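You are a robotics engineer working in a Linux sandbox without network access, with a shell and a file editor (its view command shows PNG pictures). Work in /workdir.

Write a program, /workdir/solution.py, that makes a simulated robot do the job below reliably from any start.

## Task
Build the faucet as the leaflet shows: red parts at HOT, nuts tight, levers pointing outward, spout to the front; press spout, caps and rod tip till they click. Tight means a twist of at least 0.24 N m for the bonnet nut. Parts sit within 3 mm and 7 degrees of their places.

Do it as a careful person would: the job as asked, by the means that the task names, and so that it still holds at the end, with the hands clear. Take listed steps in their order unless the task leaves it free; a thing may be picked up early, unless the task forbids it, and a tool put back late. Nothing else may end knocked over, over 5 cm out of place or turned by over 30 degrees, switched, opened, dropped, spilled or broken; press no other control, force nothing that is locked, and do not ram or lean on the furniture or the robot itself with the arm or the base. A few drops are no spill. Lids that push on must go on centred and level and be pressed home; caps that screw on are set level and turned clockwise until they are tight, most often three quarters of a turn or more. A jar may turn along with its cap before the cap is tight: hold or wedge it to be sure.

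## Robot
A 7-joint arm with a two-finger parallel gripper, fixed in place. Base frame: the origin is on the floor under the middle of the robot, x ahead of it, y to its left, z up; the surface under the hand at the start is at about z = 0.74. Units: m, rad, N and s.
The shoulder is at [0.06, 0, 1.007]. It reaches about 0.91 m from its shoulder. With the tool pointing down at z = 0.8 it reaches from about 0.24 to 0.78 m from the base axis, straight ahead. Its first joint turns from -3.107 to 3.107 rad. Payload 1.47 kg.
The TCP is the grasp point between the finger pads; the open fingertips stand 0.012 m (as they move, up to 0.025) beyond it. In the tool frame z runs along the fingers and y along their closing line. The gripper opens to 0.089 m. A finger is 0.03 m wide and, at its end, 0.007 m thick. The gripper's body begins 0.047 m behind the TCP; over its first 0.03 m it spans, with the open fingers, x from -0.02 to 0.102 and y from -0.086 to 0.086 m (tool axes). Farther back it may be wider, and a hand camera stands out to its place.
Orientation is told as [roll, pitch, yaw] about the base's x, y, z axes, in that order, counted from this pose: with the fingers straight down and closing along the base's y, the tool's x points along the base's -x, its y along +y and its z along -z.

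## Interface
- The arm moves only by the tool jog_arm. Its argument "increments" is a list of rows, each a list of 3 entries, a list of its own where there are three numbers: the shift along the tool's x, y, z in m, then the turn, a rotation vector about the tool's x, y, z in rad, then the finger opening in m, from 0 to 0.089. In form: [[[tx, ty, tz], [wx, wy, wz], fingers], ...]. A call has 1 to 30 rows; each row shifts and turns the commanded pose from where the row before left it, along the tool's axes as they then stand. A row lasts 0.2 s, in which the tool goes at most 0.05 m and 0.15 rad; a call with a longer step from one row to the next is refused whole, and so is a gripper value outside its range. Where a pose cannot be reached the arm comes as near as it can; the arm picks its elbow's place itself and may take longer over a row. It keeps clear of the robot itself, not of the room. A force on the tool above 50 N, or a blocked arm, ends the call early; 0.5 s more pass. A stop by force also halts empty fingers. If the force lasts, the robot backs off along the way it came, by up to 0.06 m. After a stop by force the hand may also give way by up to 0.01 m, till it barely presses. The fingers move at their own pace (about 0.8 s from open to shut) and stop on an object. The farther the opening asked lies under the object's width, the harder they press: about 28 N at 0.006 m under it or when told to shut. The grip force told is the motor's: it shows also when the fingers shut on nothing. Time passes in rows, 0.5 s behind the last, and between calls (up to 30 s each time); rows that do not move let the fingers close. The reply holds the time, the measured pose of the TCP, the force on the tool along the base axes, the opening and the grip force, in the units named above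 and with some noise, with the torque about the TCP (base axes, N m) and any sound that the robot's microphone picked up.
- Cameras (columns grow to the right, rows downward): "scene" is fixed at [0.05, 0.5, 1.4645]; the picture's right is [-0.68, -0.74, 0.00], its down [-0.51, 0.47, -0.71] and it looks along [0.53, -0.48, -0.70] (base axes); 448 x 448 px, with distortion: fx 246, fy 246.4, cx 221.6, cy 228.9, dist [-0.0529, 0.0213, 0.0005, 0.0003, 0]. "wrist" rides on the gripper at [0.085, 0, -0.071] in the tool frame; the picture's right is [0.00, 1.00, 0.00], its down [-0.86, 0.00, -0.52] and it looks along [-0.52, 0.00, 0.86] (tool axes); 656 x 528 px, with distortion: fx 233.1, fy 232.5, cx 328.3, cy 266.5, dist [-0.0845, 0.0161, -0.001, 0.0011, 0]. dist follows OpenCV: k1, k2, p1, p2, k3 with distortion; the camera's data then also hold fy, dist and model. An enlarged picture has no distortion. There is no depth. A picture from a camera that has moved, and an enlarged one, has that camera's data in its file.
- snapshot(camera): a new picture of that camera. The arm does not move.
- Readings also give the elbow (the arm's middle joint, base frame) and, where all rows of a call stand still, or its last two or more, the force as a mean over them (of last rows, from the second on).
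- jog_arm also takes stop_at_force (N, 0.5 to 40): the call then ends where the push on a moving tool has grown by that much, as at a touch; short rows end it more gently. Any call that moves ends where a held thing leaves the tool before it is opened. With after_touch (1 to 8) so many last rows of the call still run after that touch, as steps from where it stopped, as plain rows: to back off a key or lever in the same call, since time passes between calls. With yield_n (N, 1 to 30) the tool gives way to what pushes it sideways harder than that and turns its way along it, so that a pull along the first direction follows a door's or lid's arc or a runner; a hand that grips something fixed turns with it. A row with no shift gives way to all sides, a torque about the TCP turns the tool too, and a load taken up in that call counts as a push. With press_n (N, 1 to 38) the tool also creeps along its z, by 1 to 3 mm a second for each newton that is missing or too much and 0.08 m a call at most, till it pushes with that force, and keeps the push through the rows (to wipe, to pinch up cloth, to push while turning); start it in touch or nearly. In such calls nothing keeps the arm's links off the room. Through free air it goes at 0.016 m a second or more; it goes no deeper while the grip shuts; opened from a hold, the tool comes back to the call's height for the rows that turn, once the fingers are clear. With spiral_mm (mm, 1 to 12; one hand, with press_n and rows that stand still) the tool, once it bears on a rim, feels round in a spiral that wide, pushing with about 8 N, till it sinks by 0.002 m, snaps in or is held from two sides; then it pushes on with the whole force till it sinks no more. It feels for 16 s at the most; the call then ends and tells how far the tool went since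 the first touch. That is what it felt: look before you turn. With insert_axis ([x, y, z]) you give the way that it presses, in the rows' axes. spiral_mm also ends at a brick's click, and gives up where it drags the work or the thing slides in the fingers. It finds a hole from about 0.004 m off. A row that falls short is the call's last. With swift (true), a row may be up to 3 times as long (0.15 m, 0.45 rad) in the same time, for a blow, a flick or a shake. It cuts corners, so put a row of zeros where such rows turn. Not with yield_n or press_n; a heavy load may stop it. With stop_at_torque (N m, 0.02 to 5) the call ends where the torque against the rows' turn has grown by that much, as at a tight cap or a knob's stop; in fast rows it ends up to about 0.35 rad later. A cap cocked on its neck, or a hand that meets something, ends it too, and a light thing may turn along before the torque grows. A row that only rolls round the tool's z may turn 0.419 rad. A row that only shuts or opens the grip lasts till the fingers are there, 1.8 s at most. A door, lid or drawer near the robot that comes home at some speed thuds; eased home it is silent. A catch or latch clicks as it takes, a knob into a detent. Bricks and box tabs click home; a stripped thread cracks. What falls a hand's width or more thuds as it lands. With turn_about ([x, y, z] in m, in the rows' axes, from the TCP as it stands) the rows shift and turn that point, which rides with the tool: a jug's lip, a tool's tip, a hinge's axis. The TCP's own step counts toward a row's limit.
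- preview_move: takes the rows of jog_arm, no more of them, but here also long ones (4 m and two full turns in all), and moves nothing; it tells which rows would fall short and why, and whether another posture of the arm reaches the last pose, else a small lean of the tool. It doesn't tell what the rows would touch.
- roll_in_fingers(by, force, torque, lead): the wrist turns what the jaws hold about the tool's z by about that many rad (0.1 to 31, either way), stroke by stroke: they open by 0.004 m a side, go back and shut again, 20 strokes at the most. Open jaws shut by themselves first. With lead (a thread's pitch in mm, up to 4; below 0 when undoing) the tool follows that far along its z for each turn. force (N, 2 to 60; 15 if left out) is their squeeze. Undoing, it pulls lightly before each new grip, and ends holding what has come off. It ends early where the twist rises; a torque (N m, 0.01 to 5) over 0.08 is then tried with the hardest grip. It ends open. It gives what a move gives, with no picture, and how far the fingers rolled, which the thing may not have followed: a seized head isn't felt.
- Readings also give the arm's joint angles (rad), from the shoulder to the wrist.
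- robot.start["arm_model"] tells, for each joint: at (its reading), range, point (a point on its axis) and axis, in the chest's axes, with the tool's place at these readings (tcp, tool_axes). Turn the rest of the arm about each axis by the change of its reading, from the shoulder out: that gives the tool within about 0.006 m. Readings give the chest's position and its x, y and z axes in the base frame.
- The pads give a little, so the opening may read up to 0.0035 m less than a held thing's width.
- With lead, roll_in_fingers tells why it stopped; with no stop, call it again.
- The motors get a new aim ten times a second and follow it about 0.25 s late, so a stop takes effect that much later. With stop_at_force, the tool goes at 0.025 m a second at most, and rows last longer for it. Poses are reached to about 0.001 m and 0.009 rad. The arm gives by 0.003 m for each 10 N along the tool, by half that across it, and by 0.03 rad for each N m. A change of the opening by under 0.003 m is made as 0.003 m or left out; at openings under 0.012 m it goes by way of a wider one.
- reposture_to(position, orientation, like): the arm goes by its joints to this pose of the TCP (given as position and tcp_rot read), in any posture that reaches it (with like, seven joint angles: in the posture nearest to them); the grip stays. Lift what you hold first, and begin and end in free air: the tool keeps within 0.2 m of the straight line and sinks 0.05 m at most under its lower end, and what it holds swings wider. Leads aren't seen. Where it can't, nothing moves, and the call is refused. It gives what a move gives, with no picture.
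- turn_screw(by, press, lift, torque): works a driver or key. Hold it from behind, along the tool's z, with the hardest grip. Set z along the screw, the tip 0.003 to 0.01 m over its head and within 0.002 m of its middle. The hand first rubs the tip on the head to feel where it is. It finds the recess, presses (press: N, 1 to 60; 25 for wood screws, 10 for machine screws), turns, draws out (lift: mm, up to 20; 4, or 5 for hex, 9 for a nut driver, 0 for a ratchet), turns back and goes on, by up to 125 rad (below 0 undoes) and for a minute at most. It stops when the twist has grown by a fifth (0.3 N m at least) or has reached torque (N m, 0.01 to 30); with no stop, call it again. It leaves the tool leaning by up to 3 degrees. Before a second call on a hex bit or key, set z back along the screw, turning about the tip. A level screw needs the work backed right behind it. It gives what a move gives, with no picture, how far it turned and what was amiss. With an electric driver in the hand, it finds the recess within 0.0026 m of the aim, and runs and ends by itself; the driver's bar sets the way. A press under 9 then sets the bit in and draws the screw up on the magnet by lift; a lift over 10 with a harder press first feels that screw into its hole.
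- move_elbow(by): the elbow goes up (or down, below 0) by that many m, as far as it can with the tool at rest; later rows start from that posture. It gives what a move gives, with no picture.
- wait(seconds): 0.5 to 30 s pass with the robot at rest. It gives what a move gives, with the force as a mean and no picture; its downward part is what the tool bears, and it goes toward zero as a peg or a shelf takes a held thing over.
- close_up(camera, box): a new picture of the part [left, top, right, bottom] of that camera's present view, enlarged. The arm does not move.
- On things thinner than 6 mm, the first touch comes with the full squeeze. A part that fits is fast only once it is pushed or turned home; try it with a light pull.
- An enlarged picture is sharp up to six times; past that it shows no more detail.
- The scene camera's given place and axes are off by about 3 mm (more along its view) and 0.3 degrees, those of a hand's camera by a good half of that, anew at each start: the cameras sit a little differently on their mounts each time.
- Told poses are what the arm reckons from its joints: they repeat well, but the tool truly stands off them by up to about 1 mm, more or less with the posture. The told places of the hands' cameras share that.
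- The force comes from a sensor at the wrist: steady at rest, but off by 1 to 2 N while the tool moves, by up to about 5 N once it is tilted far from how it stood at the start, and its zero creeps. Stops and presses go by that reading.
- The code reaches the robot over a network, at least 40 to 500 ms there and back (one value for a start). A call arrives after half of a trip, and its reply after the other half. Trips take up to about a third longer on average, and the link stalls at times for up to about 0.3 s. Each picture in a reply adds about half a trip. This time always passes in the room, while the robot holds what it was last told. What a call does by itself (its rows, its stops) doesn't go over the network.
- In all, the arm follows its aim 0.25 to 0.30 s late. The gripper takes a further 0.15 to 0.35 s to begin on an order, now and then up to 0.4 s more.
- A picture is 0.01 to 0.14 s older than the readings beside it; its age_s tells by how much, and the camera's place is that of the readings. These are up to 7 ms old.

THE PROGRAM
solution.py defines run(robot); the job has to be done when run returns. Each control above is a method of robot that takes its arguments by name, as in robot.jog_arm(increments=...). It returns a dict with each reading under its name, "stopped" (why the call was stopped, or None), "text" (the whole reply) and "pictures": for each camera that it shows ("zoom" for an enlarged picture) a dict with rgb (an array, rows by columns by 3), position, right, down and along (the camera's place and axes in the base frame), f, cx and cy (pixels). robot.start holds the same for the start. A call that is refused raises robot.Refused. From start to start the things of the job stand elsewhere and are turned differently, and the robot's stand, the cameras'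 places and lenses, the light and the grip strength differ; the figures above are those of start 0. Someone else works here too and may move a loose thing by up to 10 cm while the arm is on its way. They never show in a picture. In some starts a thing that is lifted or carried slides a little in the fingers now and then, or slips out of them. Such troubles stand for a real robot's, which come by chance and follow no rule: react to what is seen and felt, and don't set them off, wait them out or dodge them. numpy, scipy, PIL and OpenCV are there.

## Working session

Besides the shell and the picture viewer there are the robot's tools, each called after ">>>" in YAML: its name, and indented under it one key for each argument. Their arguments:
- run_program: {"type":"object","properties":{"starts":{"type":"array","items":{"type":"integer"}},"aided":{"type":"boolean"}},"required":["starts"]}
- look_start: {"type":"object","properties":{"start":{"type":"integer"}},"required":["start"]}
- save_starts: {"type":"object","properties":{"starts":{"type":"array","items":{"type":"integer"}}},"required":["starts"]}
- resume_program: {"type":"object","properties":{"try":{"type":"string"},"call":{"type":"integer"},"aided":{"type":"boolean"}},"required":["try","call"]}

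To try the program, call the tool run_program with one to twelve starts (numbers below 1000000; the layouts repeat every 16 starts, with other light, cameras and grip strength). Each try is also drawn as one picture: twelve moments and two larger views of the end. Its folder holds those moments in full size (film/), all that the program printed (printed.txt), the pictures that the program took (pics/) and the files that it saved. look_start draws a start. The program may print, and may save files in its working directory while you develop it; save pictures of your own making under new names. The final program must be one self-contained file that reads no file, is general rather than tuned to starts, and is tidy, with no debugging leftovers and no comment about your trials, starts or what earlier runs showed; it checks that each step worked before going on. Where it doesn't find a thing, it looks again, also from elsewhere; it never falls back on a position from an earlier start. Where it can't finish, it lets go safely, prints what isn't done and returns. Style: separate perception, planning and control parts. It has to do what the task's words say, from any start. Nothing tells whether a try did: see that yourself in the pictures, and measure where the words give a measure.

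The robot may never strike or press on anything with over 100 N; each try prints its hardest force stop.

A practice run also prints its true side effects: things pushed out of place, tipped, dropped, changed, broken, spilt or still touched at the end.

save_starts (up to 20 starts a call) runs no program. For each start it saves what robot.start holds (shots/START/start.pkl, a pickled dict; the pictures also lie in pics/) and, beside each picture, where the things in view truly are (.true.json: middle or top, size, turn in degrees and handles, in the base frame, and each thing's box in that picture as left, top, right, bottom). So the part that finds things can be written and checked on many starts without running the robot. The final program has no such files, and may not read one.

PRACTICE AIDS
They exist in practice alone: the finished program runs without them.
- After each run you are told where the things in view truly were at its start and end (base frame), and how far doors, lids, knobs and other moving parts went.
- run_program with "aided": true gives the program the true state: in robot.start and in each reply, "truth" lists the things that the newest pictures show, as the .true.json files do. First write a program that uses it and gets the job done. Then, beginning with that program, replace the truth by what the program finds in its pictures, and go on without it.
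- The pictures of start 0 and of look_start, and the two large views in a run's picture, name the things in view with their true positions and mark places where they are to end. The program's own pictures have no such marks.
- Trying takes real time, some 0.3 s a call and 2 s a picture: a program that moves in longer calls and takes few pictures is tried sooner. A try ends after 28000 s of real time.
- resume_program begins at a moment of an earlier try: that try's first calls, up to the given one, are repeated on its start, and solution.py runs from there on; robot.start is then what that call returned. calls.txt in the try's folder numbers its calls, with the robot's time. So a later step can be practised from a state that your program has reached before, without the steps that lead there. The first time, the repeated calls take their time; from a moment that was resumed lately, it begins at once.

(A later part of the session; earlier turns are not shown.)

View /tmp/a.png

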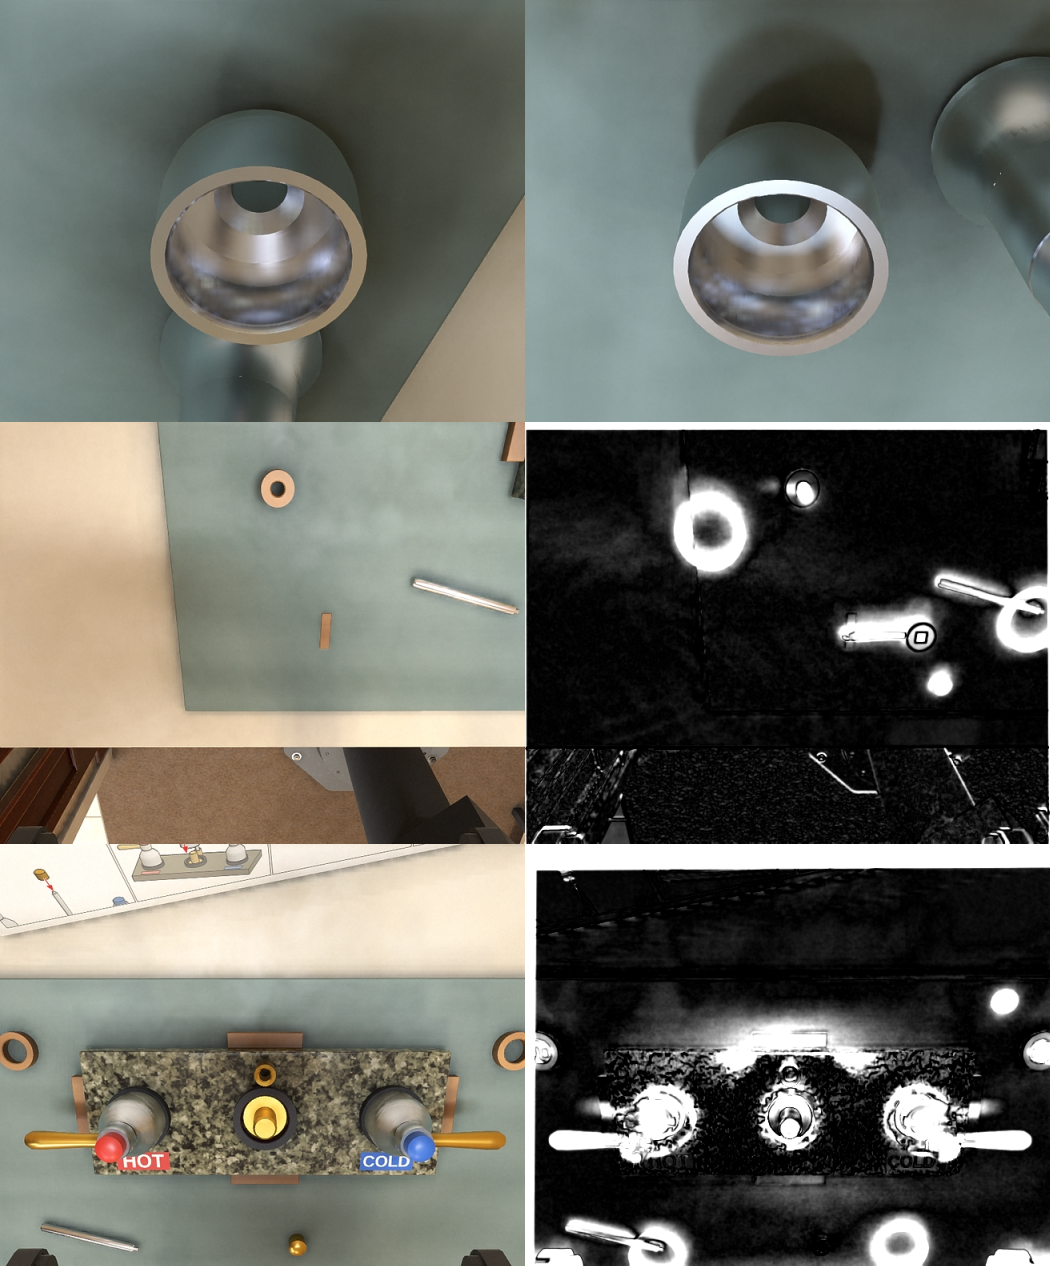

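```bash
cd /workdir; ls src dev runs | head -100; wc -l src/*; cat src/a_geometry.py src/a_models.py
```

```text
dev:
arm_test.py
base.py
brief.py
cal1.py
cal2.py
cal3.py
debug.py
exp1.py
exp2.py
fit2.py
fit3.py
fitdims.py
lib.py
meas.py
mk.sh
mk2.sh
mk3.sh
mkd.sh
mont.py
ortho.py
peg_test.py
prof.py
run1.py
spout_only.py
stuck_test.py

runs:
002_start0
003_start0
004_start0
005_start0
006_start7
007_start0
008_start0
009_start0
010_start0
011_start0
012_start0
013_start0
014_start0
015_start0
016_start0
016_start7
017_start1
017_start11
017_start12
017_start13
017_start14
017_start15
017_start2
017_start3
017_start5
017_start6
017_start8
017_start9
018_start2
019_start0
020_start0
021_start12
021_start14
021_start5
021_start9
022_start5
023_start12
023_start14
023_start15
023_start5
023_start6
023_start7
023_start9
024_start10
024_start15
024_start2
024_start8
025_start1
025_start12
025_start3
025_start4
025_start5
025_start6
025_start7
025_start9
026_start12
027_start4
028_start4

src:
a_geometry.py
a_models.py
b_vision.py
c_perception.py
c_search.py
d_planning.py
e_control.py
f_job.py
  181 src/a_geometry.py
   92 src/a_models.py
  185 src/b_vision.py
  172 src/c_perception.py
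  163 src/c_search.py
  253 src/d_planning.py
  137 src/e_control.py
  544 src/f_job.py
 1727 total
"""Assembles a three-hole faucet in the order of its leaflet.

The file has five parts: geometry and part models, perception, planning, control, and the job itself.
"""
import itertools
from dataclasses import dataclass
from functools import cache, cached_property

import cv2
import numpy as np
from scipy.optimize import least_squares
from scipy.spatial import cKDTree
from scipy.spatial.transform import Rotation

# ======================================================================================================
# Geometry and part models
# ======================================================================================================

MM = 1e-3
DEG = np.pi / 180
X, Y, Z = np.eye(3)


def unit(v):
    return v / (np.linalg.norm(v, axis=-1, keepdims=True) + 1e-12)


def wrap(angle, period=2 * np.pi):
    return (angle + period / 2) % period - period / 2


def turn(rotation_vector):
    return Rotation.from_rotvec(rotation_vector).as_matrix()


def turn_vector(matrix):
    return Rotation.from_matrix(matrix).as_rotvec()


def swing(a, b):
    """Rotation vector of the shortest turn from direction a to direction b."""
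    axis = np.cross(a, b)
    if np.linalg.norm(axis) < 1e-9:
        axis = np.cross(a, X if abs(a[0]) < 0.9 else Y) * 1e-9
    return unit(axis / np.linalg.norm(axis)) * np.arctan2(np.linalg.norm(axis), np.dot(a, b))


class Pose:
    """A rigid transform, or a stack of them."""

    def __init__(self, t=(0, 0, 0), R=None):
        self.t = np.array(t, float)
        self.R = np.eye(3) if R is None else np.array(R, float)

    def __matmul__(self, other):
        return Pose(self(other.t), self.R @ other.R)

    def __call__(self, points):
        return np.asarray(points) @ self.R.T + self.t

    def __getitem__(self, index):
        return Pose(self.t[index], self.R[index])

    def inverse(self):
        return Pose(-self.R.T @ self.t, self.R.T)

    def shifted(self, by):
        return Pose(self.t + by, self.R)

    def turned(self, rotation_vector, about=None):
        about, R = self.t if about is None else about, turn(rotation_vector)
        return Pose(about + R @ (self.t - about), R @ self.R)

    @property
    def axis(self):
        return self.R[..., 2]

    @property
    def tilt(self):
        return np.arccos(np.clip(self.R[2, 2], -1, 1))

    @property
    def yaw(self):
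        level = turn(swing(self.axis, Z)) @ self.R
        return np.arctan2(level[1, 0], level[0, 0])


def upright(t, yaw=0.0):
    return Pose(t, turn(Z * yaw))


def lathe(profile, sides=40):
    """Rings of a solid of revolution; the (radius, height) profile in mm has the solid on its left."""
    r, z = np.array(profile, float).T[:, :, None] * MM
    a = (np.arange(sides) + 0.5) * 2 * np.pi / sides
    return np.stack([r * np.cos(a), r * np.sin(a), z + 0 * a], -1)


def square(profile):
    """Like lathe, for a square section; the profile gives half widths."""
    return lathe([(w * np.sqrt(2), z) for w, z in profile], 4)


def box(x, y, z):
    """Rings of a box with the given extents in mm."""
    low, high = np.array([x, y, z], float).T * MM
    return (low + high) / 2 + square([(0, -1), (1, -1), (1, 1), (0, 1)]) / MM * (high - low) / 2


def tube(path, sides=32):
    """Rings of a tube with a closed far end, along a path of (x, z, radius) in mm."""
    steps = unit(np.diff(np.array(path, float)[:, :2], axis=0))
    headings = np.arctan2(*np.vstack([steps[:1], steps[1:] + steps[:-1], steps[-1:]]).T)
    rings = [Pose([x * MM, 0, z * MM], turn(Y * heading))(lathe([(r, 0)], sides)[0])
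             for (x, z, r), heading in zip(path, headings)]
    return np.array([*rings, np.tile(rings[-1].mean(0), (sides, 1))])


class Mesh:
    """A quad mesh joined from stacks of rings; folds sharper than `sharp` show as lines in a picture."""

    def __init__(self, *stacks, sharp=30 * DEG):
        self.stacks = stacks
        vertices, quads, edges, sides = [], [], [], []
        for rings in stacks:
            corner = sum(map(len, vertices)) + np.arange(rings[..., 0].size).reshape(rings.shape[:2])
            face = sum(map(len, quads)) + np.arange(corner[1:].size).reshape(corner[1:].shape)
            after = np.roll(corner, -1, 1)
            vertices.append(rings.reshape(-1, 3))
            quads.append(np.stack([corner[:-1], after[:-1], after[1:], corner[1:]], -1).reshape(-1, 4))
            edges += [np.stack([corner[1:-1], after[1:-1]], -1), np.stack([corner[:-1], corner[1:]], -1)]
            sides += [np.stack([face[:-1], face[1:]], -1), np.stack([np.roll(face, 1, 1), face], -1)]
            if np.allclose(rings[0], rings[-1]):
                edges.append(np.stack([corner[0], after[0]], -1))
                sides.append(np.stack([face[-1], face[0]], -1))
        self.vertices = np.vstack(vertices)
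        self.quads = q = self.vertices[np.vstack(quads)]
        self.edges = self.vertices[np.vstack([e.reshape(-1, 2) for e in edges])]
        self.sides = np.vstack([s.reshape(-1, 2) for s in sides])
        self.normals = unit(np.cross(q[:, 2] - q[:, 0], q[:, 3] - q[:, 1]) / MM ** 2)
        self.sharp = self.normals[self.sides].prod(1).sum(-1) < np.cos(sharp)
        low, high = self.vertices.min(0), self.vertices.max(0)
        self.centre = (low + high) / 2
        self.radius = np.linalg.norm(self.vertices - self.centre, axis=1).max()

    def faces_toward(self, eye):
        return ((eye - self.quads.mean(1)) * self.normals).sum(-1) > 0

    def hides(self, eye, points):
        """Which points lie behind this mesh as seen from the eye."""
        front = self.faces_toward(eye)
        corners, normals, rays = self.quads[front] - eye, self.normals[front], points - eye
        walls = np.cross(corners, np.roll(corners, -1, 1))
        behind = rays @ normals.T < (corners[:, 0] * normals).sum(-1) - 0.15 * MM
        for k in range(4):
            behind &= rays @ walls[:, k].T <= 0
        return behind.any(1)

    def outline(self, eye, count):
        """Points on the folds and contours that the eye sees, and the lines' directions there."""
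        front = self.faces_toward(eye)[self.sides]
        edges = self.edges[front.any(1) & (self.sharp | ~front.all(1))]
        steps = edges[:, 1] - edges[:, 0]
        lengths = np.linalg.norm(np.cross(steps, unit(edges[:, 0] - eye)), axis=1) + 1e-12
        ends = np.cumsum(lengths)
        marks = (np.arange(count) + 0.5) * ends[-1] / count
        k = np.searchsorted(ends, marks)
        points = edges[k, 1] - steps[k] * ((ends[k] - marks) / lengths[k])[:, None]
        seen = ~self.hides(eye, points)
        return points[seen], unit(steps[k])[seen]

    @cached_property
    def surface(self):
        """Points spread over the surface."""
        points, spacing = [], 3 * MM
        for a, b, c, d in self.quads:
            u, v = (np.linspace(0, 1, 2 + int(np.linalg.norm(side) / spacing))[:, None] for side in (c - d, d - a))
            near, far = a + u * (b - a), d + u * (c - d)
            points.append((near + v[:, None] * (far - near)).reshape(-1, 3))
        points = np.vstack(points)
        return points[np.unique(np.round(points / spacing), axis=0, return_index=True)[1]]


# Parts stand on z = 0 with their axis along z; a lever's handle and the spout's nose point along x.
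RING = Mesh(lathe([(20, 0), (25.5, 0), (25.5, 10), (19.9, 10), (19.2, 9.3), (19.2, 0.7), (20, 0)]))
CARTRIDGE = Mesh(lathe([(0, 0), (8.8, 0), (8.8, 26), (5.9, 26), (5.9, 51), (5.1, 51.8), (0, 51.8)], 32),
                 square([(3.7, 51.8), (3.7, 67.4), (0, 67.4)]),
                 lathe([(2, 67.4), (2, 72), (1.1, 73), (0, 73)], 16),
                 box((-12.7, 12.7), (-3.3, 3.3), (17.8, 21.8)))
NUT = Mesh(lathe([(15, 0), (17.85, 0), (17.85, 17.7), (7.3, 17.7), (6.6, 16.9), (6.6, 14), (15, 14), (15, 0)]))
BELL = Mesh(lathe([(19.5, 0), (22.5, 0), (22.5, 22), (21.6, 28), (13.8, 40.2), (11, 45), (6.7, 45), (6.7, 38),
                   (19.5, 22), (19.5, 0)]), sharp=50 * DEG)
LEVER = Mesh(lathe([(6.2, 0), (11, 0), (11, 16), (6.2, 16)]), square([(6.3, 16), (4.2, 16), (4.2, 0), (6.3, 0)]),
             Pose([0, 0, 7.8 * MM], turn(Y * np.pi / 2))(
                 lathe([(4.2, 10), (6.4, 50.6), (6.4, 58), (3.9, 62), (0, 62)], 24)), sharp=60 * DEG)
CAP = Mesh(lathe([(0, 0), (9, 0), (9, 10.2), (5.4, 12), (0, 13)]), sharp=40 * DEG)
ROD = Mesh(lathe([(0, 0), (4, 0), (4, 84), (2, 84), (2, 88.4), (1.3, 89.3), (0, 89.3)], 24))
TIP = Mesh(lathe([(0, 0), (8, 0), (8, 13.1), (4.8, 15), (0, 16)]), sharp=40 * DEG)
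SPOUT = Mesh(lathe([(0, 30), (9.5, 30), (9.5, 1.3), (10.8, 0), (22.5, 0), (22.5, 5.2), (16, 14.2), (14.9, 28),
                    (13.9, 52)]),
             tube([(0, 52, 13.8), (0.4, 60, 13.7), (2.9, 67.1, 13.7), (7.4, 73.6, 13.6), (13.5, 80, 13.3),
                   (21.1, 85.7, 12.8), (29.9, 90.2, 12.3), (39.7, 92.9, 11.9), (50, 93.5, 11.6), (60.5, 91.6, 11.4),
                   (70.6, 87, 11.2), (80, 79.2, 11.1), (88.2, 68.1, 10.9)], 24), sharp=60 * DEG)


def circle(radius, height):
    return lathe([(radius, height)], 10)[0]


def line(start, end):
    return np.linspace(start, end, 8) * MM


@dataclass(eq=False)
class Kind:
    """A kind of part: how many there are, how it looks, and where the fingers may hold it. Sizes are in mm."""
    name: str
    count: int
    mesh: Mesh
    colour: str
    marks: np.ndarray  # points that show this colour
    width: float = 0  # between the fingers
    band: tuple = (0, 0)  # the heights between which the fingers hold it
    sides: int = 0  # from how many sides it looks alike; 0 for a round part
    holder: "Kind" = None  # what it stands in or on at first


PEG = Kind("peg", 1, Mesh(lathe([(0, 0), (8.5, 0), (8.5, 20), (0, 20)])), "wood", circle(4, 18))
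WIDE_CUP = Kind("wide cup", 2, Mesh(lathe([(9.3, 0), (15, 0), (15, 10), (9.3, 10), (9.3, 0)])), "wood", circle(12, 10))
TALL_CUP = Kind("tall cup", 1, Mesh(lathe([(4.5, 0), (11, 0), (11, 23), (4.5, 23), (4.5, 0)])), "wood", circle(8, 23))
KINDS = {kind.name: kind for kind in (
    Kind("nut", 2, NUT, "brass", circle(12, 17), 35.7, (3, 17.7)),
    Kind("red cartridge", 1, CARTRIDGE, "red", line((0, 0, 16), (0, 0, 44)), 7.4, (53.5, 67), 2, WIDE_CUP),
    Kind("blue cartridge", 1, CARTRIDGE, "blue", line((0, 0, 16), (0, 0, 44)), 7.4, (53.5, 67), 2, WIDE_CUP),
    Kind("red cap", 1, CAP, "red", circle(4, 8), 18, (2, 10.2)),
    Kind("blue cap", 1, CAP, "blue", circle(4, 8), 18, (2, 10.2)),
    Kind("ring", 3, RING, "black", circle(22.3, 9), 51, (2, 10)),
    Kind("lever", 2, LEVER, "brass", line((15, 0, 9), (57, 0, 9)), 23.6, (2.5, 16), 1),
    Kind("tip", 1, TIP, "brass", circle(4, 10), 16, (2, 13.1)),
    Kind("rod", 1, ROD, "chrome", line((0, 0, 5), (0, 0, 88)), 8, (62, 84), holder=TALL_CUP),
    Kind("spout", 1, SPOUT, "chrome", SPOUT.stacks[1][1:-1].mean(1), 28.8, (35, 52), 1, PEG),
    Kind("bell", 2, BELL, "dark", circle(3, 45), 45, (6, 22)))}

# The deck's frame lies on the mat under the spout's stub, with x to the rear.
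SLAB = Mesh(box((-52, 52), (-145, 145), (0, 20)))
FLANGE = [(0, 20), (18.5, 20), (18.5, 22.7), (17.3, 24)]
VALVE = Mesh(lathe(FLANGE + [(14, 24), (14, 46), (10.5, 46), (9.5, 44.9), (9.5, 24), (0, 24)]))
STUB = Mesh(lathe(FLANGE + [(9, 24), (9, 54.5), (7.5, 56), (0, 56)]))
GUIDE = Mesh(lathe([(0, 20), (8, 20), (8, 42), (5.6, 42), (4.6, 40.8), (4.6, 24), (0, 24)]))
FITTINGS = {"left": (VALVE, Pose([0, 102 * MM, 0])), "right": (VALVE, Pose([0, -102 * MM, 0])),
            "stub": (STUB, Pose()), "guide": (GUIDE, Pose([37 * MM, 0, 0]))}
DECK = Mesh(*SLAB.stacks, *(pose(rings) for mesh, pose in FITTINGS.values() for rings in mesh.stacks))
SLAB_TOP = 20 * MM
TABLE_HEIGHT = 0.74
MAT_THICKNESS = 9 * MM

WIDEST = 0.089


def fingertips(opening):
    """How far the fingertips stand beyond the TCP: the fingers swing on links 55 mm long."""
    return np.sqrt(0.055 ** 2 - (opening / 2 - 0.009) ** 2) - 0.030


def hand_boxes(opening):
    """The hand as boxes (x, y and z extents in mm) in the tool frame; fingers first."""
    gap, tip = opening / 2 / MM, fingertips(opening) / MM
    finger = [((-15, 15), (gap, gap + 7), (tip - 18, tip)), ((-15, 15), (gap, gap + 14), (tip - 40, tip - 16)),
              ((-15, 15), (gap + 3, gap + 27), (tip - 56, tip - 32)), ((-15, 15), (gap, gap + 42), (-85, tip - 52))]
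    return np.array(finger + [(x, (-y[1], -y[0]), z) for x, y, z in finger] + [
        ((-21, 21), (-55, 55), (-80, -47)), ((-38, 38), (-58, 58), (-160, -80)), ((-62, -20), (-22, 22), (-140, -85)),
        ((66, 102), (-16, 16), (-92, -47)), ((20, 80), (-10, 10), (-135, -75)), ((-50, 50), (-50, 50), (-205, -160)),
        ((-110, 110), (-110, 110), (-290, -205))])
```

```bash
cd /workdir; cat src/b_vision.py src/c_perception.py
```

```text
# ======================================================================================================
# Perception: pictures and model fitting
# ======================================================================================================

def told_pose(picture):
    axes = np.transpose([picture["right"], picture["down"], picture["along"]])
    return Pose(picture["position"], Rotation.from_matrix(axes).as_matrix())


class View:
    """An undistorted picture with the pose of its camera and the meshes that may block the sight."""

    def __init__(self, rgb, f, centre, camera, blockers=()):
        self.rgb, self.f, self.centre, self.camera, self.blockers = rgb, f, np.array(centre), camera, list(blockers)
        self.size, self.copies = np.array(rgb.shape[1::-1]), {}
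        tone = cv2.GaussianBlur(np.sqrt(rgb.astype(np.float32) / 255 + 0.02), (0, 0), 1.0)
        self.gradients = [cv2.Sobel(tone, -1, *order, ksize=3) / 8 for order in ((1, 0), (0, 1))]
        grain = np.percentile(np.linalg.norm(self.gradients[0], axis=-1), 25)
        self.faint = 0.003 + 2 * min(grain, 0.002)

    @classmethod
    def of(cls, picture, camera=None, blockers=()):
        rgb, f, cx, cy = (picture[key] for key in ("rgb", "f", "cx", "cy"))
        if picture.get("dist") is not None:
            lens = [np.array([[f, 0, cx], [0, fy, cy], [0, 0, 1]]) for fy in (picture.get("fy", f), f)]
            rgb = cv2.undistort(rgb, lens[0], np.array(picture["dist"], float), None, lens[1])
        return cls(rgb, f, (cx, cy), camera or told_pose(picture), blockers)

    def coarse(self, point, pixel):
        """The same view with pixels of the given size at a point."""
        factor = max(round(2 * pixel / self.pixel_size(point)) / 2, 1)
        if factor == 1:
            return self
        if factor not in self.copies:
            rgb = cv2.resize(self.rgb, None, fx=1 / factor, fy=1 / factor, interpolation=cv2.INTER_AREA)
            centre = (self.centre + 0.5) / factor - 0.5
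            self.copies[factor] = View(rgb, self.f / factor, centre, self.camera, self.blockers)
        return self.copies[factor]

    def colours(self, points):
        """The picture's colours at a grid of points; black outside of it."""
        return cv2.remap(self.rgb, self.project(points).astype(np.float32), None, cv2.INTER_LINEAR)

    def project(self, points):
        local = (points - self.camera.t) @ self.camera.R
        return self.centre + self.f * local[..., :2] / np.maximum(local[..., 2:], 1e-3)

    def on_level(self, pixels, height):
        """Where the rays through the pixels meet a level plane."""
        flat = (np.asarray(pixels, float) - self.centre) / self.f
        rays = np.concatenate([flat, np.ones_like(flat[..., :1])], -1) @ self.camera.R.T
        return self.camera.t + rays * (height - self.camera.t[2]) / np.minimum(rays[..., 2:], -1e-3)

    def pixel_size(self, point):
        return (point - self.camera.t) @ self.camera.axis / self.f

    def shows(self, points, margin=3):
        pixels = self.project(points)
        return ((pixels > margin) & (pixels < self.size - 1 - margin)).all(-1)

    def unblocked(self, points, margin=3):
        free = self.shows(points, margin)
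        for mesh, pose in self.blockers:
            back = pose.inverse()
            free[free] = ~mesh.hides(back(self.camera.t), back(points[free]))
        return free

    def outline(self, mesh, pose, count, margin=3):
        """The visible outline: its points in the mesh's frame, their pixels and the normals in the picture."""
        points, directions = mesh.outline(pose.inverse()(self.camera.t), count)
        free = self.unblocked(pose(points), margin)
        points, directions = points[free], directions[free]
        pixels = self.project(pose(points))
        along = unit(self.project(pose(points + 0.1 * MM * directions)) - pixels)
        return points, pixels, along[:, ::-1] * [-1, 1]

    def edge_strength(self, pixels, normals):
        """How strongly the picture shows an edge across the normals, at pixels of shape (points, samples, 2)."""
        along = normals[:, None, ::-1] * [1, -1]
        gx, gy = (sum(cv2.remap(g, (pixels + k * along).astype(np.float32), None, cv2.INTER_LINEAR)
                      for k in (-2, 0, 2)) / 3 for g in self.gradients)
        nx, ny = normals.T[:, :, None, None]
        return np.maximum(np.linalg.norm(gx * nx + gy * ny, axis=-1) - np.linalg.norm(gy * nx - gx * ny, axis=-1), 0)

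    def edges_near(self, pixels, normals, reach):
        """Offsets along the normals, and weights, of the three clearest edges within reach of each pixel."""
        offsets = np.arange(-reach - 1, reach + 1.5)
        g = self.edge_strength(pixels[:, None] + offsets[:, None] * normals[:, None], normals)
        before, here, after = g[:, :-2], g[:, 1:-1], g[:, 2:]
        peaks = here * ((here >= before) & (here > after) & (here > self.faint / 2))
        exact = offsets[1:-1] + np.clip((before - after) / 2 / np.minimum(before - 2 * here + after, -1e-9), -1, 1)
        best = np.argsort(-peaks, axis=1)[:, :3]
        peaks = np.take_along_axis(peaks, best, 1)
        return np.take_along_axis(exact, best, 1), peaks / (peaks + self.faint)

    @cached_property
    def evidence(self):
        """For each of twelve directions, how clearly (in per cent) an edge with that normal passes each pixel."""
        (gx, gy), layers = self.gradients, []
        for angle in np.arange(12) * np.pi / 12:
            c, s = np.float32([np.cos(angle), np.sin(angle)])
            edge = np.linalg.norm(gx * c + gy * s, axis=-1) - 1.5 * np.linalg.norm(gy * c - gx * s, axis=-1)
            edge = np.maximum(edge - self.faint / 2, 0)
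            edge = cv2.GaussianBlur(edge / (edge + 2 * self.faint), (0, 0), 0.8)
            layers.append(np.round(100 * edge - 60 * cv2.blur(edge, (17, 17))).astype(np.int8))
        return np.pad(np.array(layers)[:, 1:-1, 1:-1], ((0, 0), (1, 1), (1, 1)))

    def match(self, mesh, pose, shifts, count=90):
        """How well the outline lies on edges, for each of the shifts of the pose."""
        points, _, normals = self.outline(mesh, pose, count, margin=-self.size.max())
        if len(points) < count / 4:
            return np.zeros(len(shifts))
        layers = np.round(np.arctan2(normals[:, 1], normals[:, 0]) * 12 / np.pi).astype(int) % 12
        pixels = np.clip(np.round(self.project(pose(points) + shifts[:, None])).astype(int), 0, self.size - 1)
        return self.evidence[layers, pixels[..., 1], pixels[..., 0]].mean(1) / 100


def disc(radius, step):
    """Level shifts that fill a disc."""
    steps = np.arange(-int(radius / step), int(radius / step) + 1) * step
    shifts = np.array([(x, y, 0) for x in steps for y in steps])
    return shifts[np.linalg.norm(shifts, axis=1) <= radius]


def search(views, mesh, poses, shifts):
    """Slides each pose over the shifts. Returns each one's best place with its score, the best first."""
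    found = []
    for pose in poses:
        scores = np.mean([view.match(mesh, pose, shifts) for view in views], 0)
        found.append((scores.max(), pose.shifted(shifts[scores.argmax()])))
    return sorted(found, key=lambda item: -item[0])


@dataclass
class Trace:
    """Outline points of a model paired with the edges found beside them in one view."""
    view: View
    points: np.ndarray
    pixels: np.ndarray
    normals: np.ndarray
    offsets: np.ndarray
    weights: np.ndarray

    def misses(self, pixels, tolerance):
        """Distance in pixels from each point to its likeliest edge, and the weight that pair deserves."""
        gaps = ((pixels - self.pixels) * self.normals).sum(-1)[:, None] - self.offsets
        weights = self.weights * np.exp(-0.5 * (gaps / tolerance) ** 2)
        rows, best = np.arange(len(gaps)), weights.argmax(1)
        return gaps[rows, best], weights[rows, best]


def trace(view, mesh, pose, reach, count=500):
    points, pixels, normals = view.outline(mesh, pose, count)
    if len(points) < 10:
        return None
    return Trace(view, points, pixels, normals, *view.edges_near(pixels, normals, reach))


def refine(views, mesh, pose, spread, frame=np.eye(3), reaches=(10, 5, 3), expected=None):
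    """Fits a pose to the edges in the views. `spread` tells how far it may shift along and turn about the
    axes of `frame` from the expected pose. Returns the pose and the share of the outline that was found."""
    expected = expected or pose
    pivot, prior = mesh.centre, np.diag(1 / np.maximum(spread, 1e-7) ** 2)
    traces = []
    for reach in reaches:
        traces = [t for t in (trace(view, mesh, pose, reach) for view in views) if t]
        for tolerance in np.geomspace(reach * 0.7, max(reach * 0.25, 0.8), 5):
            off = np.r_[(pose(pivot) - expected(pivot)) @ frame, turn_vector(pose.R @ expected.R.T) @ frame]
            normal, pull = prior.copy(), prior @ off
            for t in traces:
                world, camera = pose(t.points), t.view.camera
                pixels = t.view.project(world)
                gaps, weights = t.misses(pixels, tolerance)
                slant = ((pixels - t.view.centre) * t.normals).sum(-1)
                push = np.c_[t.view.f * t.normals, -slant] @ camera.R.T / ((world - camera.t) @ camera.axis)[:, None]
                jacobian = np.c_[push @ frame, np.cross(world - pose(pivot), push) @ frame]
                weights = weights * 0.25 / tolerance ** 2
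                normal += jacobian.T @ (jacobian * weights[:, None])
                pull += jacobian.T @ (gaps * weights)
            step = -np.linalg.solve(normal, pull)
            pose = pose.turned(frame @ step[3:], pose(pivot)).shifted(frame @ step[:3])
    found = [t.misses(t.view.project(pose(t.points)), 1.5)[1] for t in traces]
    return pose, float(np.concatenate(found).mean()) if found else 0.0


# ======================================================================================================
# Perception: the mat, the deck and the loose parts
# ======================================================================================================

def grid(frame, xs, ys):
    """Points on a frame's level plane, with x running down the rows."""
    x, y = np.meshgrid(xs, ys, indexing="ij")
    return frame(np.stack([x, y, 0 * x], -1))


def tints(rgb):
    """The log ratios of red and of blue to green, and the brightness."""
    r, g, b = np.moveaxis(np.log(rgb.astype(np.float32) + 6), -1, 0)
    return np.stack([r - g, b - g, rgb.max(-1) / 255], -1)


def largest_blob(mask):
    count, labels, stats, _ = cv2.connectedComponentsWithStats(mask.astype(np.uint8))
    return labels == 1 + stats[1:, cv2.CC_STAT_AREA].argmax() if count > 1 else mask > 0


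def opened(mask, size):
    return cv2.morphologyEx(mask.astype(np.uint8), cv2.MORPH_OPEN, np.ones((size, size))) > 0


def rectangle_around(points):
    """The frame and half sizes of the tightest level rectangle; its x runs across it, away from the robot."""
    centre, sizes, angle = cv2.minAreaRect(points[:, :2].astype(np.float32))
    yaw = angle * DEG + np.pi / 2 * (sizes[0] > sizes[1])
    yaw = azimuth(centre) + wrap(yaw - azimuth(centre), np.pi)
    return upright([*centre, points[0, 2]], yaw), np.sort(sizes) / 2


@dataclass
class Mat:
    """The teal mat: its frame, its half sizes, and its own and the table's tints as the camera shows them."""
    frame: Pose
    half: np.ndarray
    tint: np.ndarray
    table_tint: np.ndarray = None

    def covers(self, points, margin=0.0):
        return (abs(self.frame.inverse()(points)[..., :2]) < self.half + margin).all(-1)

    def height_at(self, points):
        return self.frame.t[2] - MAT_THICKNESS * ~self.covers(points)

    def rest(self, mesh, pose):
        """The pose raised or lowered until the part just touches the mat or the table."""
        points = pose(mesh.surface)
        return pose.shifted(Z * (self.height_at(points) - points[:, 2]).max())

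    def hover(self, mesh, pose):
        """How far a pose is from one in which the part could rest; a leaning part needs both mat and table."""
        points = pose(mesh.surface)
        gaps, covered = points[:, 2] - self.height_at(points), self.covers(points)
        if 7 * DEG < pose.tilt < 60 * DEG:
            return max(abs(gaps[side].min(initial=MAT_THICKNESS)) for side in (covered, ~covered))
        return abs(gaps.min())

    def nearest_edge(self, point):
        """The outward direction at the mat's nearest edge, and how far beyond that edge a point lies."""
        local = self.frame.inverse()(point)[:2]
        k = np.argmax(abs(local) - self.half)
        return self.frame.R[:, k] * np.sign(local[k]), abs(local[k]) - self.half[k]

    def shown_by(self, rgb):
        red, blue, light = np.moveaxis(tints(rgb) - [*self.tint[:2], 0], -1, 0)
        return (abs(red) < 0.07) & (abs(blue) < 0.12) & (light > 0.15)


def find_mat(view, height):
    """The mat is the greenest large area in the picture. Returns None if there is none."""
    cell = 0.003
    points = grid(Pose([0, 0, height]), np.arange(-0.6, 1.2, cell), np.arange(-1.1, 1.1, cell))
    rgb = cv2.medianBlur(view.colours(points), 5)
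    lit = tints(rgb)[rgb.max(-1) > 55]
    greenest = lit[np.argsort(lit[:, 0])[:int(0.15 / cell ** 2)]]
    mat = Mat(Pose(), np.zeros(2), np.median(greenest, 0))
    area = largest_blob(opened(mat.shown_by(rgb), 7))
    if area.sum() * cell ** 2 < 0.1:
        return None
    return Mat(*rectangle_around(points[area]), np.median(tints(rgb[area]), 0))


def trim_mat(views, mat, deck):
    """The mat with its edges measured in close pictures; they run along those of the deck."""
    steps = np.arange(-0.35, 0.25, MM), np.arange(-0.55, 0.55, MM)
    points = grid(deck, *steps)
    colours = np.array([view.colours(points) for view in views])
    area = np.any([mat.shown_by(rgb) for rgb in colours], 0)
    shares = area.mean(1), area.mean(0)
    ends = np.array([step[share > share.max() / 3][[0, -1]] for step, share in zip(steps, shares)])
    mat = Mat(deck @ Pose([*ends.mean(1), 0]), np.diff(ends)[:, 0] / 2 + MM, mat.tint)
    beside = colours[:, mat.covers(points, 0.03) & ~mat.covers(points, 0.01)]
    mat.table_tint = np.median(tints(beside[beside.any(-1)]), 0)
    return mat


def find_slab(view, mat):
    """The deck's rough pose: it is the one big thing on the mat. Returns None if there is none of its size."""
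    points = grid(mat.frame.shifted(Z * 20 * MM), *(np.arange(0.02 - h, h - 0.02, 0.002) for h in mat.half))
    other = ~opened(mat.shown_by(cv2.medianBlur(view.colours(points), 3)), 5) & view.shows(points)
    other = largest_blob(opened(other, 35))
    if other.any():
        frame, size = rectangle_around(points[other])
        if np.allclose(size, SLAB.vertices.max(0)[:2], atol=0.025):
            return frame.shifted(-Z * 20 * MM)
    return None


def fit_deck(view, rough):
    """Refines the deck's rough pose in a picture of all of it."""
    poses = [rough.turned(Z * angle) for angle in np.arange(-6, 6.1, 1.5) * DEG]
    pose = search([view.coarse(rough.t, 1.2 * MM)], DECK, poses, disc(0.035, 2 * MM))[0][1]
    return refine([view], DECK, pose, [0.01, 0.01, 0, 0, 0, 0.03], reaches=(8, 5, 3))


def red_side(view, deck):
    """Which valve the red label stands at, and which the blue. Returns None if the labels do not show."""
    redness = []
    for side in (1, -1):
        red, blue, _ = np.moveaxis(tints(view.colours(grid(
            deck.shifted(Z * SLAB_TOP), np.arange(-50, 50) * MM, side * np.arange(50, 140) * MM))), -1, 0)
        redness.append(opened((red > 0.6) & (blue > -0.25), 2).sum() - opened((red < -0.2) & (blue > 0.3), 2).sum())
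    if redness[0] * redness[1] >= 0:
        return None
    return ("left", "right") if redness[0] > 0 else ("right", "left")


def calibrate(sightings, mount, deck, deck_height):
    """Finds the camera's true mount and the deck's pose from sightings of the fittings: each holds the hand's
    pose, a point in the deck's frame and that point as the camera saw it."""
    def unpack(p):
        return mount @ Pose(p[:3], turn(p[3:6])), deck.shifted(p[6:9]).turned(Z * p[9])

    def residuals(p):
        camera, frame = unpack(p)
        found = np.array([(hand @ camera).inverse()(frame(point)) for hand, point, _ in sightings])
        seen = np.array([seen for _, _, seen in sightings])
        across, along = found - seen * found[:, 2:] / seen[:, 2:], found[:, 2] / seen[:, 2] - 1
        return np.r_[across[:, :2].ravel() / (0.3 * MM), along / 0.003, p[:3] / (3 * MM), p[3:6] / 0.005,
                     (frame.t[2] - deck_height) / (0.3 * MM)]

    return unpack(least_squares(residuals, np.zeros(10), loss="soft_l1", x_scale=MM).x)


class Eye:
    """The hand's camera."""

    def __init__(self, robot, arm):
        self.robot, self.arm = robot, arm
        self.lens = robot.snapshot(camera="wrist")["pictures"]["wrist"]
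        self.mount = arm.pose.inverse() @ told_pose(self.lens)

    def wide(self):
        return View.of(self.robot.snapshot(camera="wrist")["pictures"]["wrist"], self.arm.pose @ self.mount)

    def look(self, point, radius, blockers=()):
        """An enlarged picture of a ball around a point."""
        camera, lens = self.arm.pose @ self.mount, self.lens
        local = camera.inverse()(point)
        slope = local[:2] / local[2]
        bent = slope * np.polyval([lens["dist"][1], lens["dist"][0], 1], slope @ slope)
        size = np.array(lens["rgb"].shape[1::-1])
        half = size / size[1] * np.clip(radius * lens["f"] / local[2], size[1] / 12, size[1] / 2 - 1)
        middle = np.clip(lens["f"] * bent + [lens["cx"], lens["cy"]], half, size - 1 - half)
        reply = self.robot.close_up(camera="wrist", box=[int(v) for v in (*(middle - half), *(middle + half))])
        hand = Mesh(*(box(*extents) for extents in hand_boxes(self.arm.width)[:9]))
        return View.of(reply["pictures"]["zoom"], camera, [(hand, self.arm.pose), *blockers])
```

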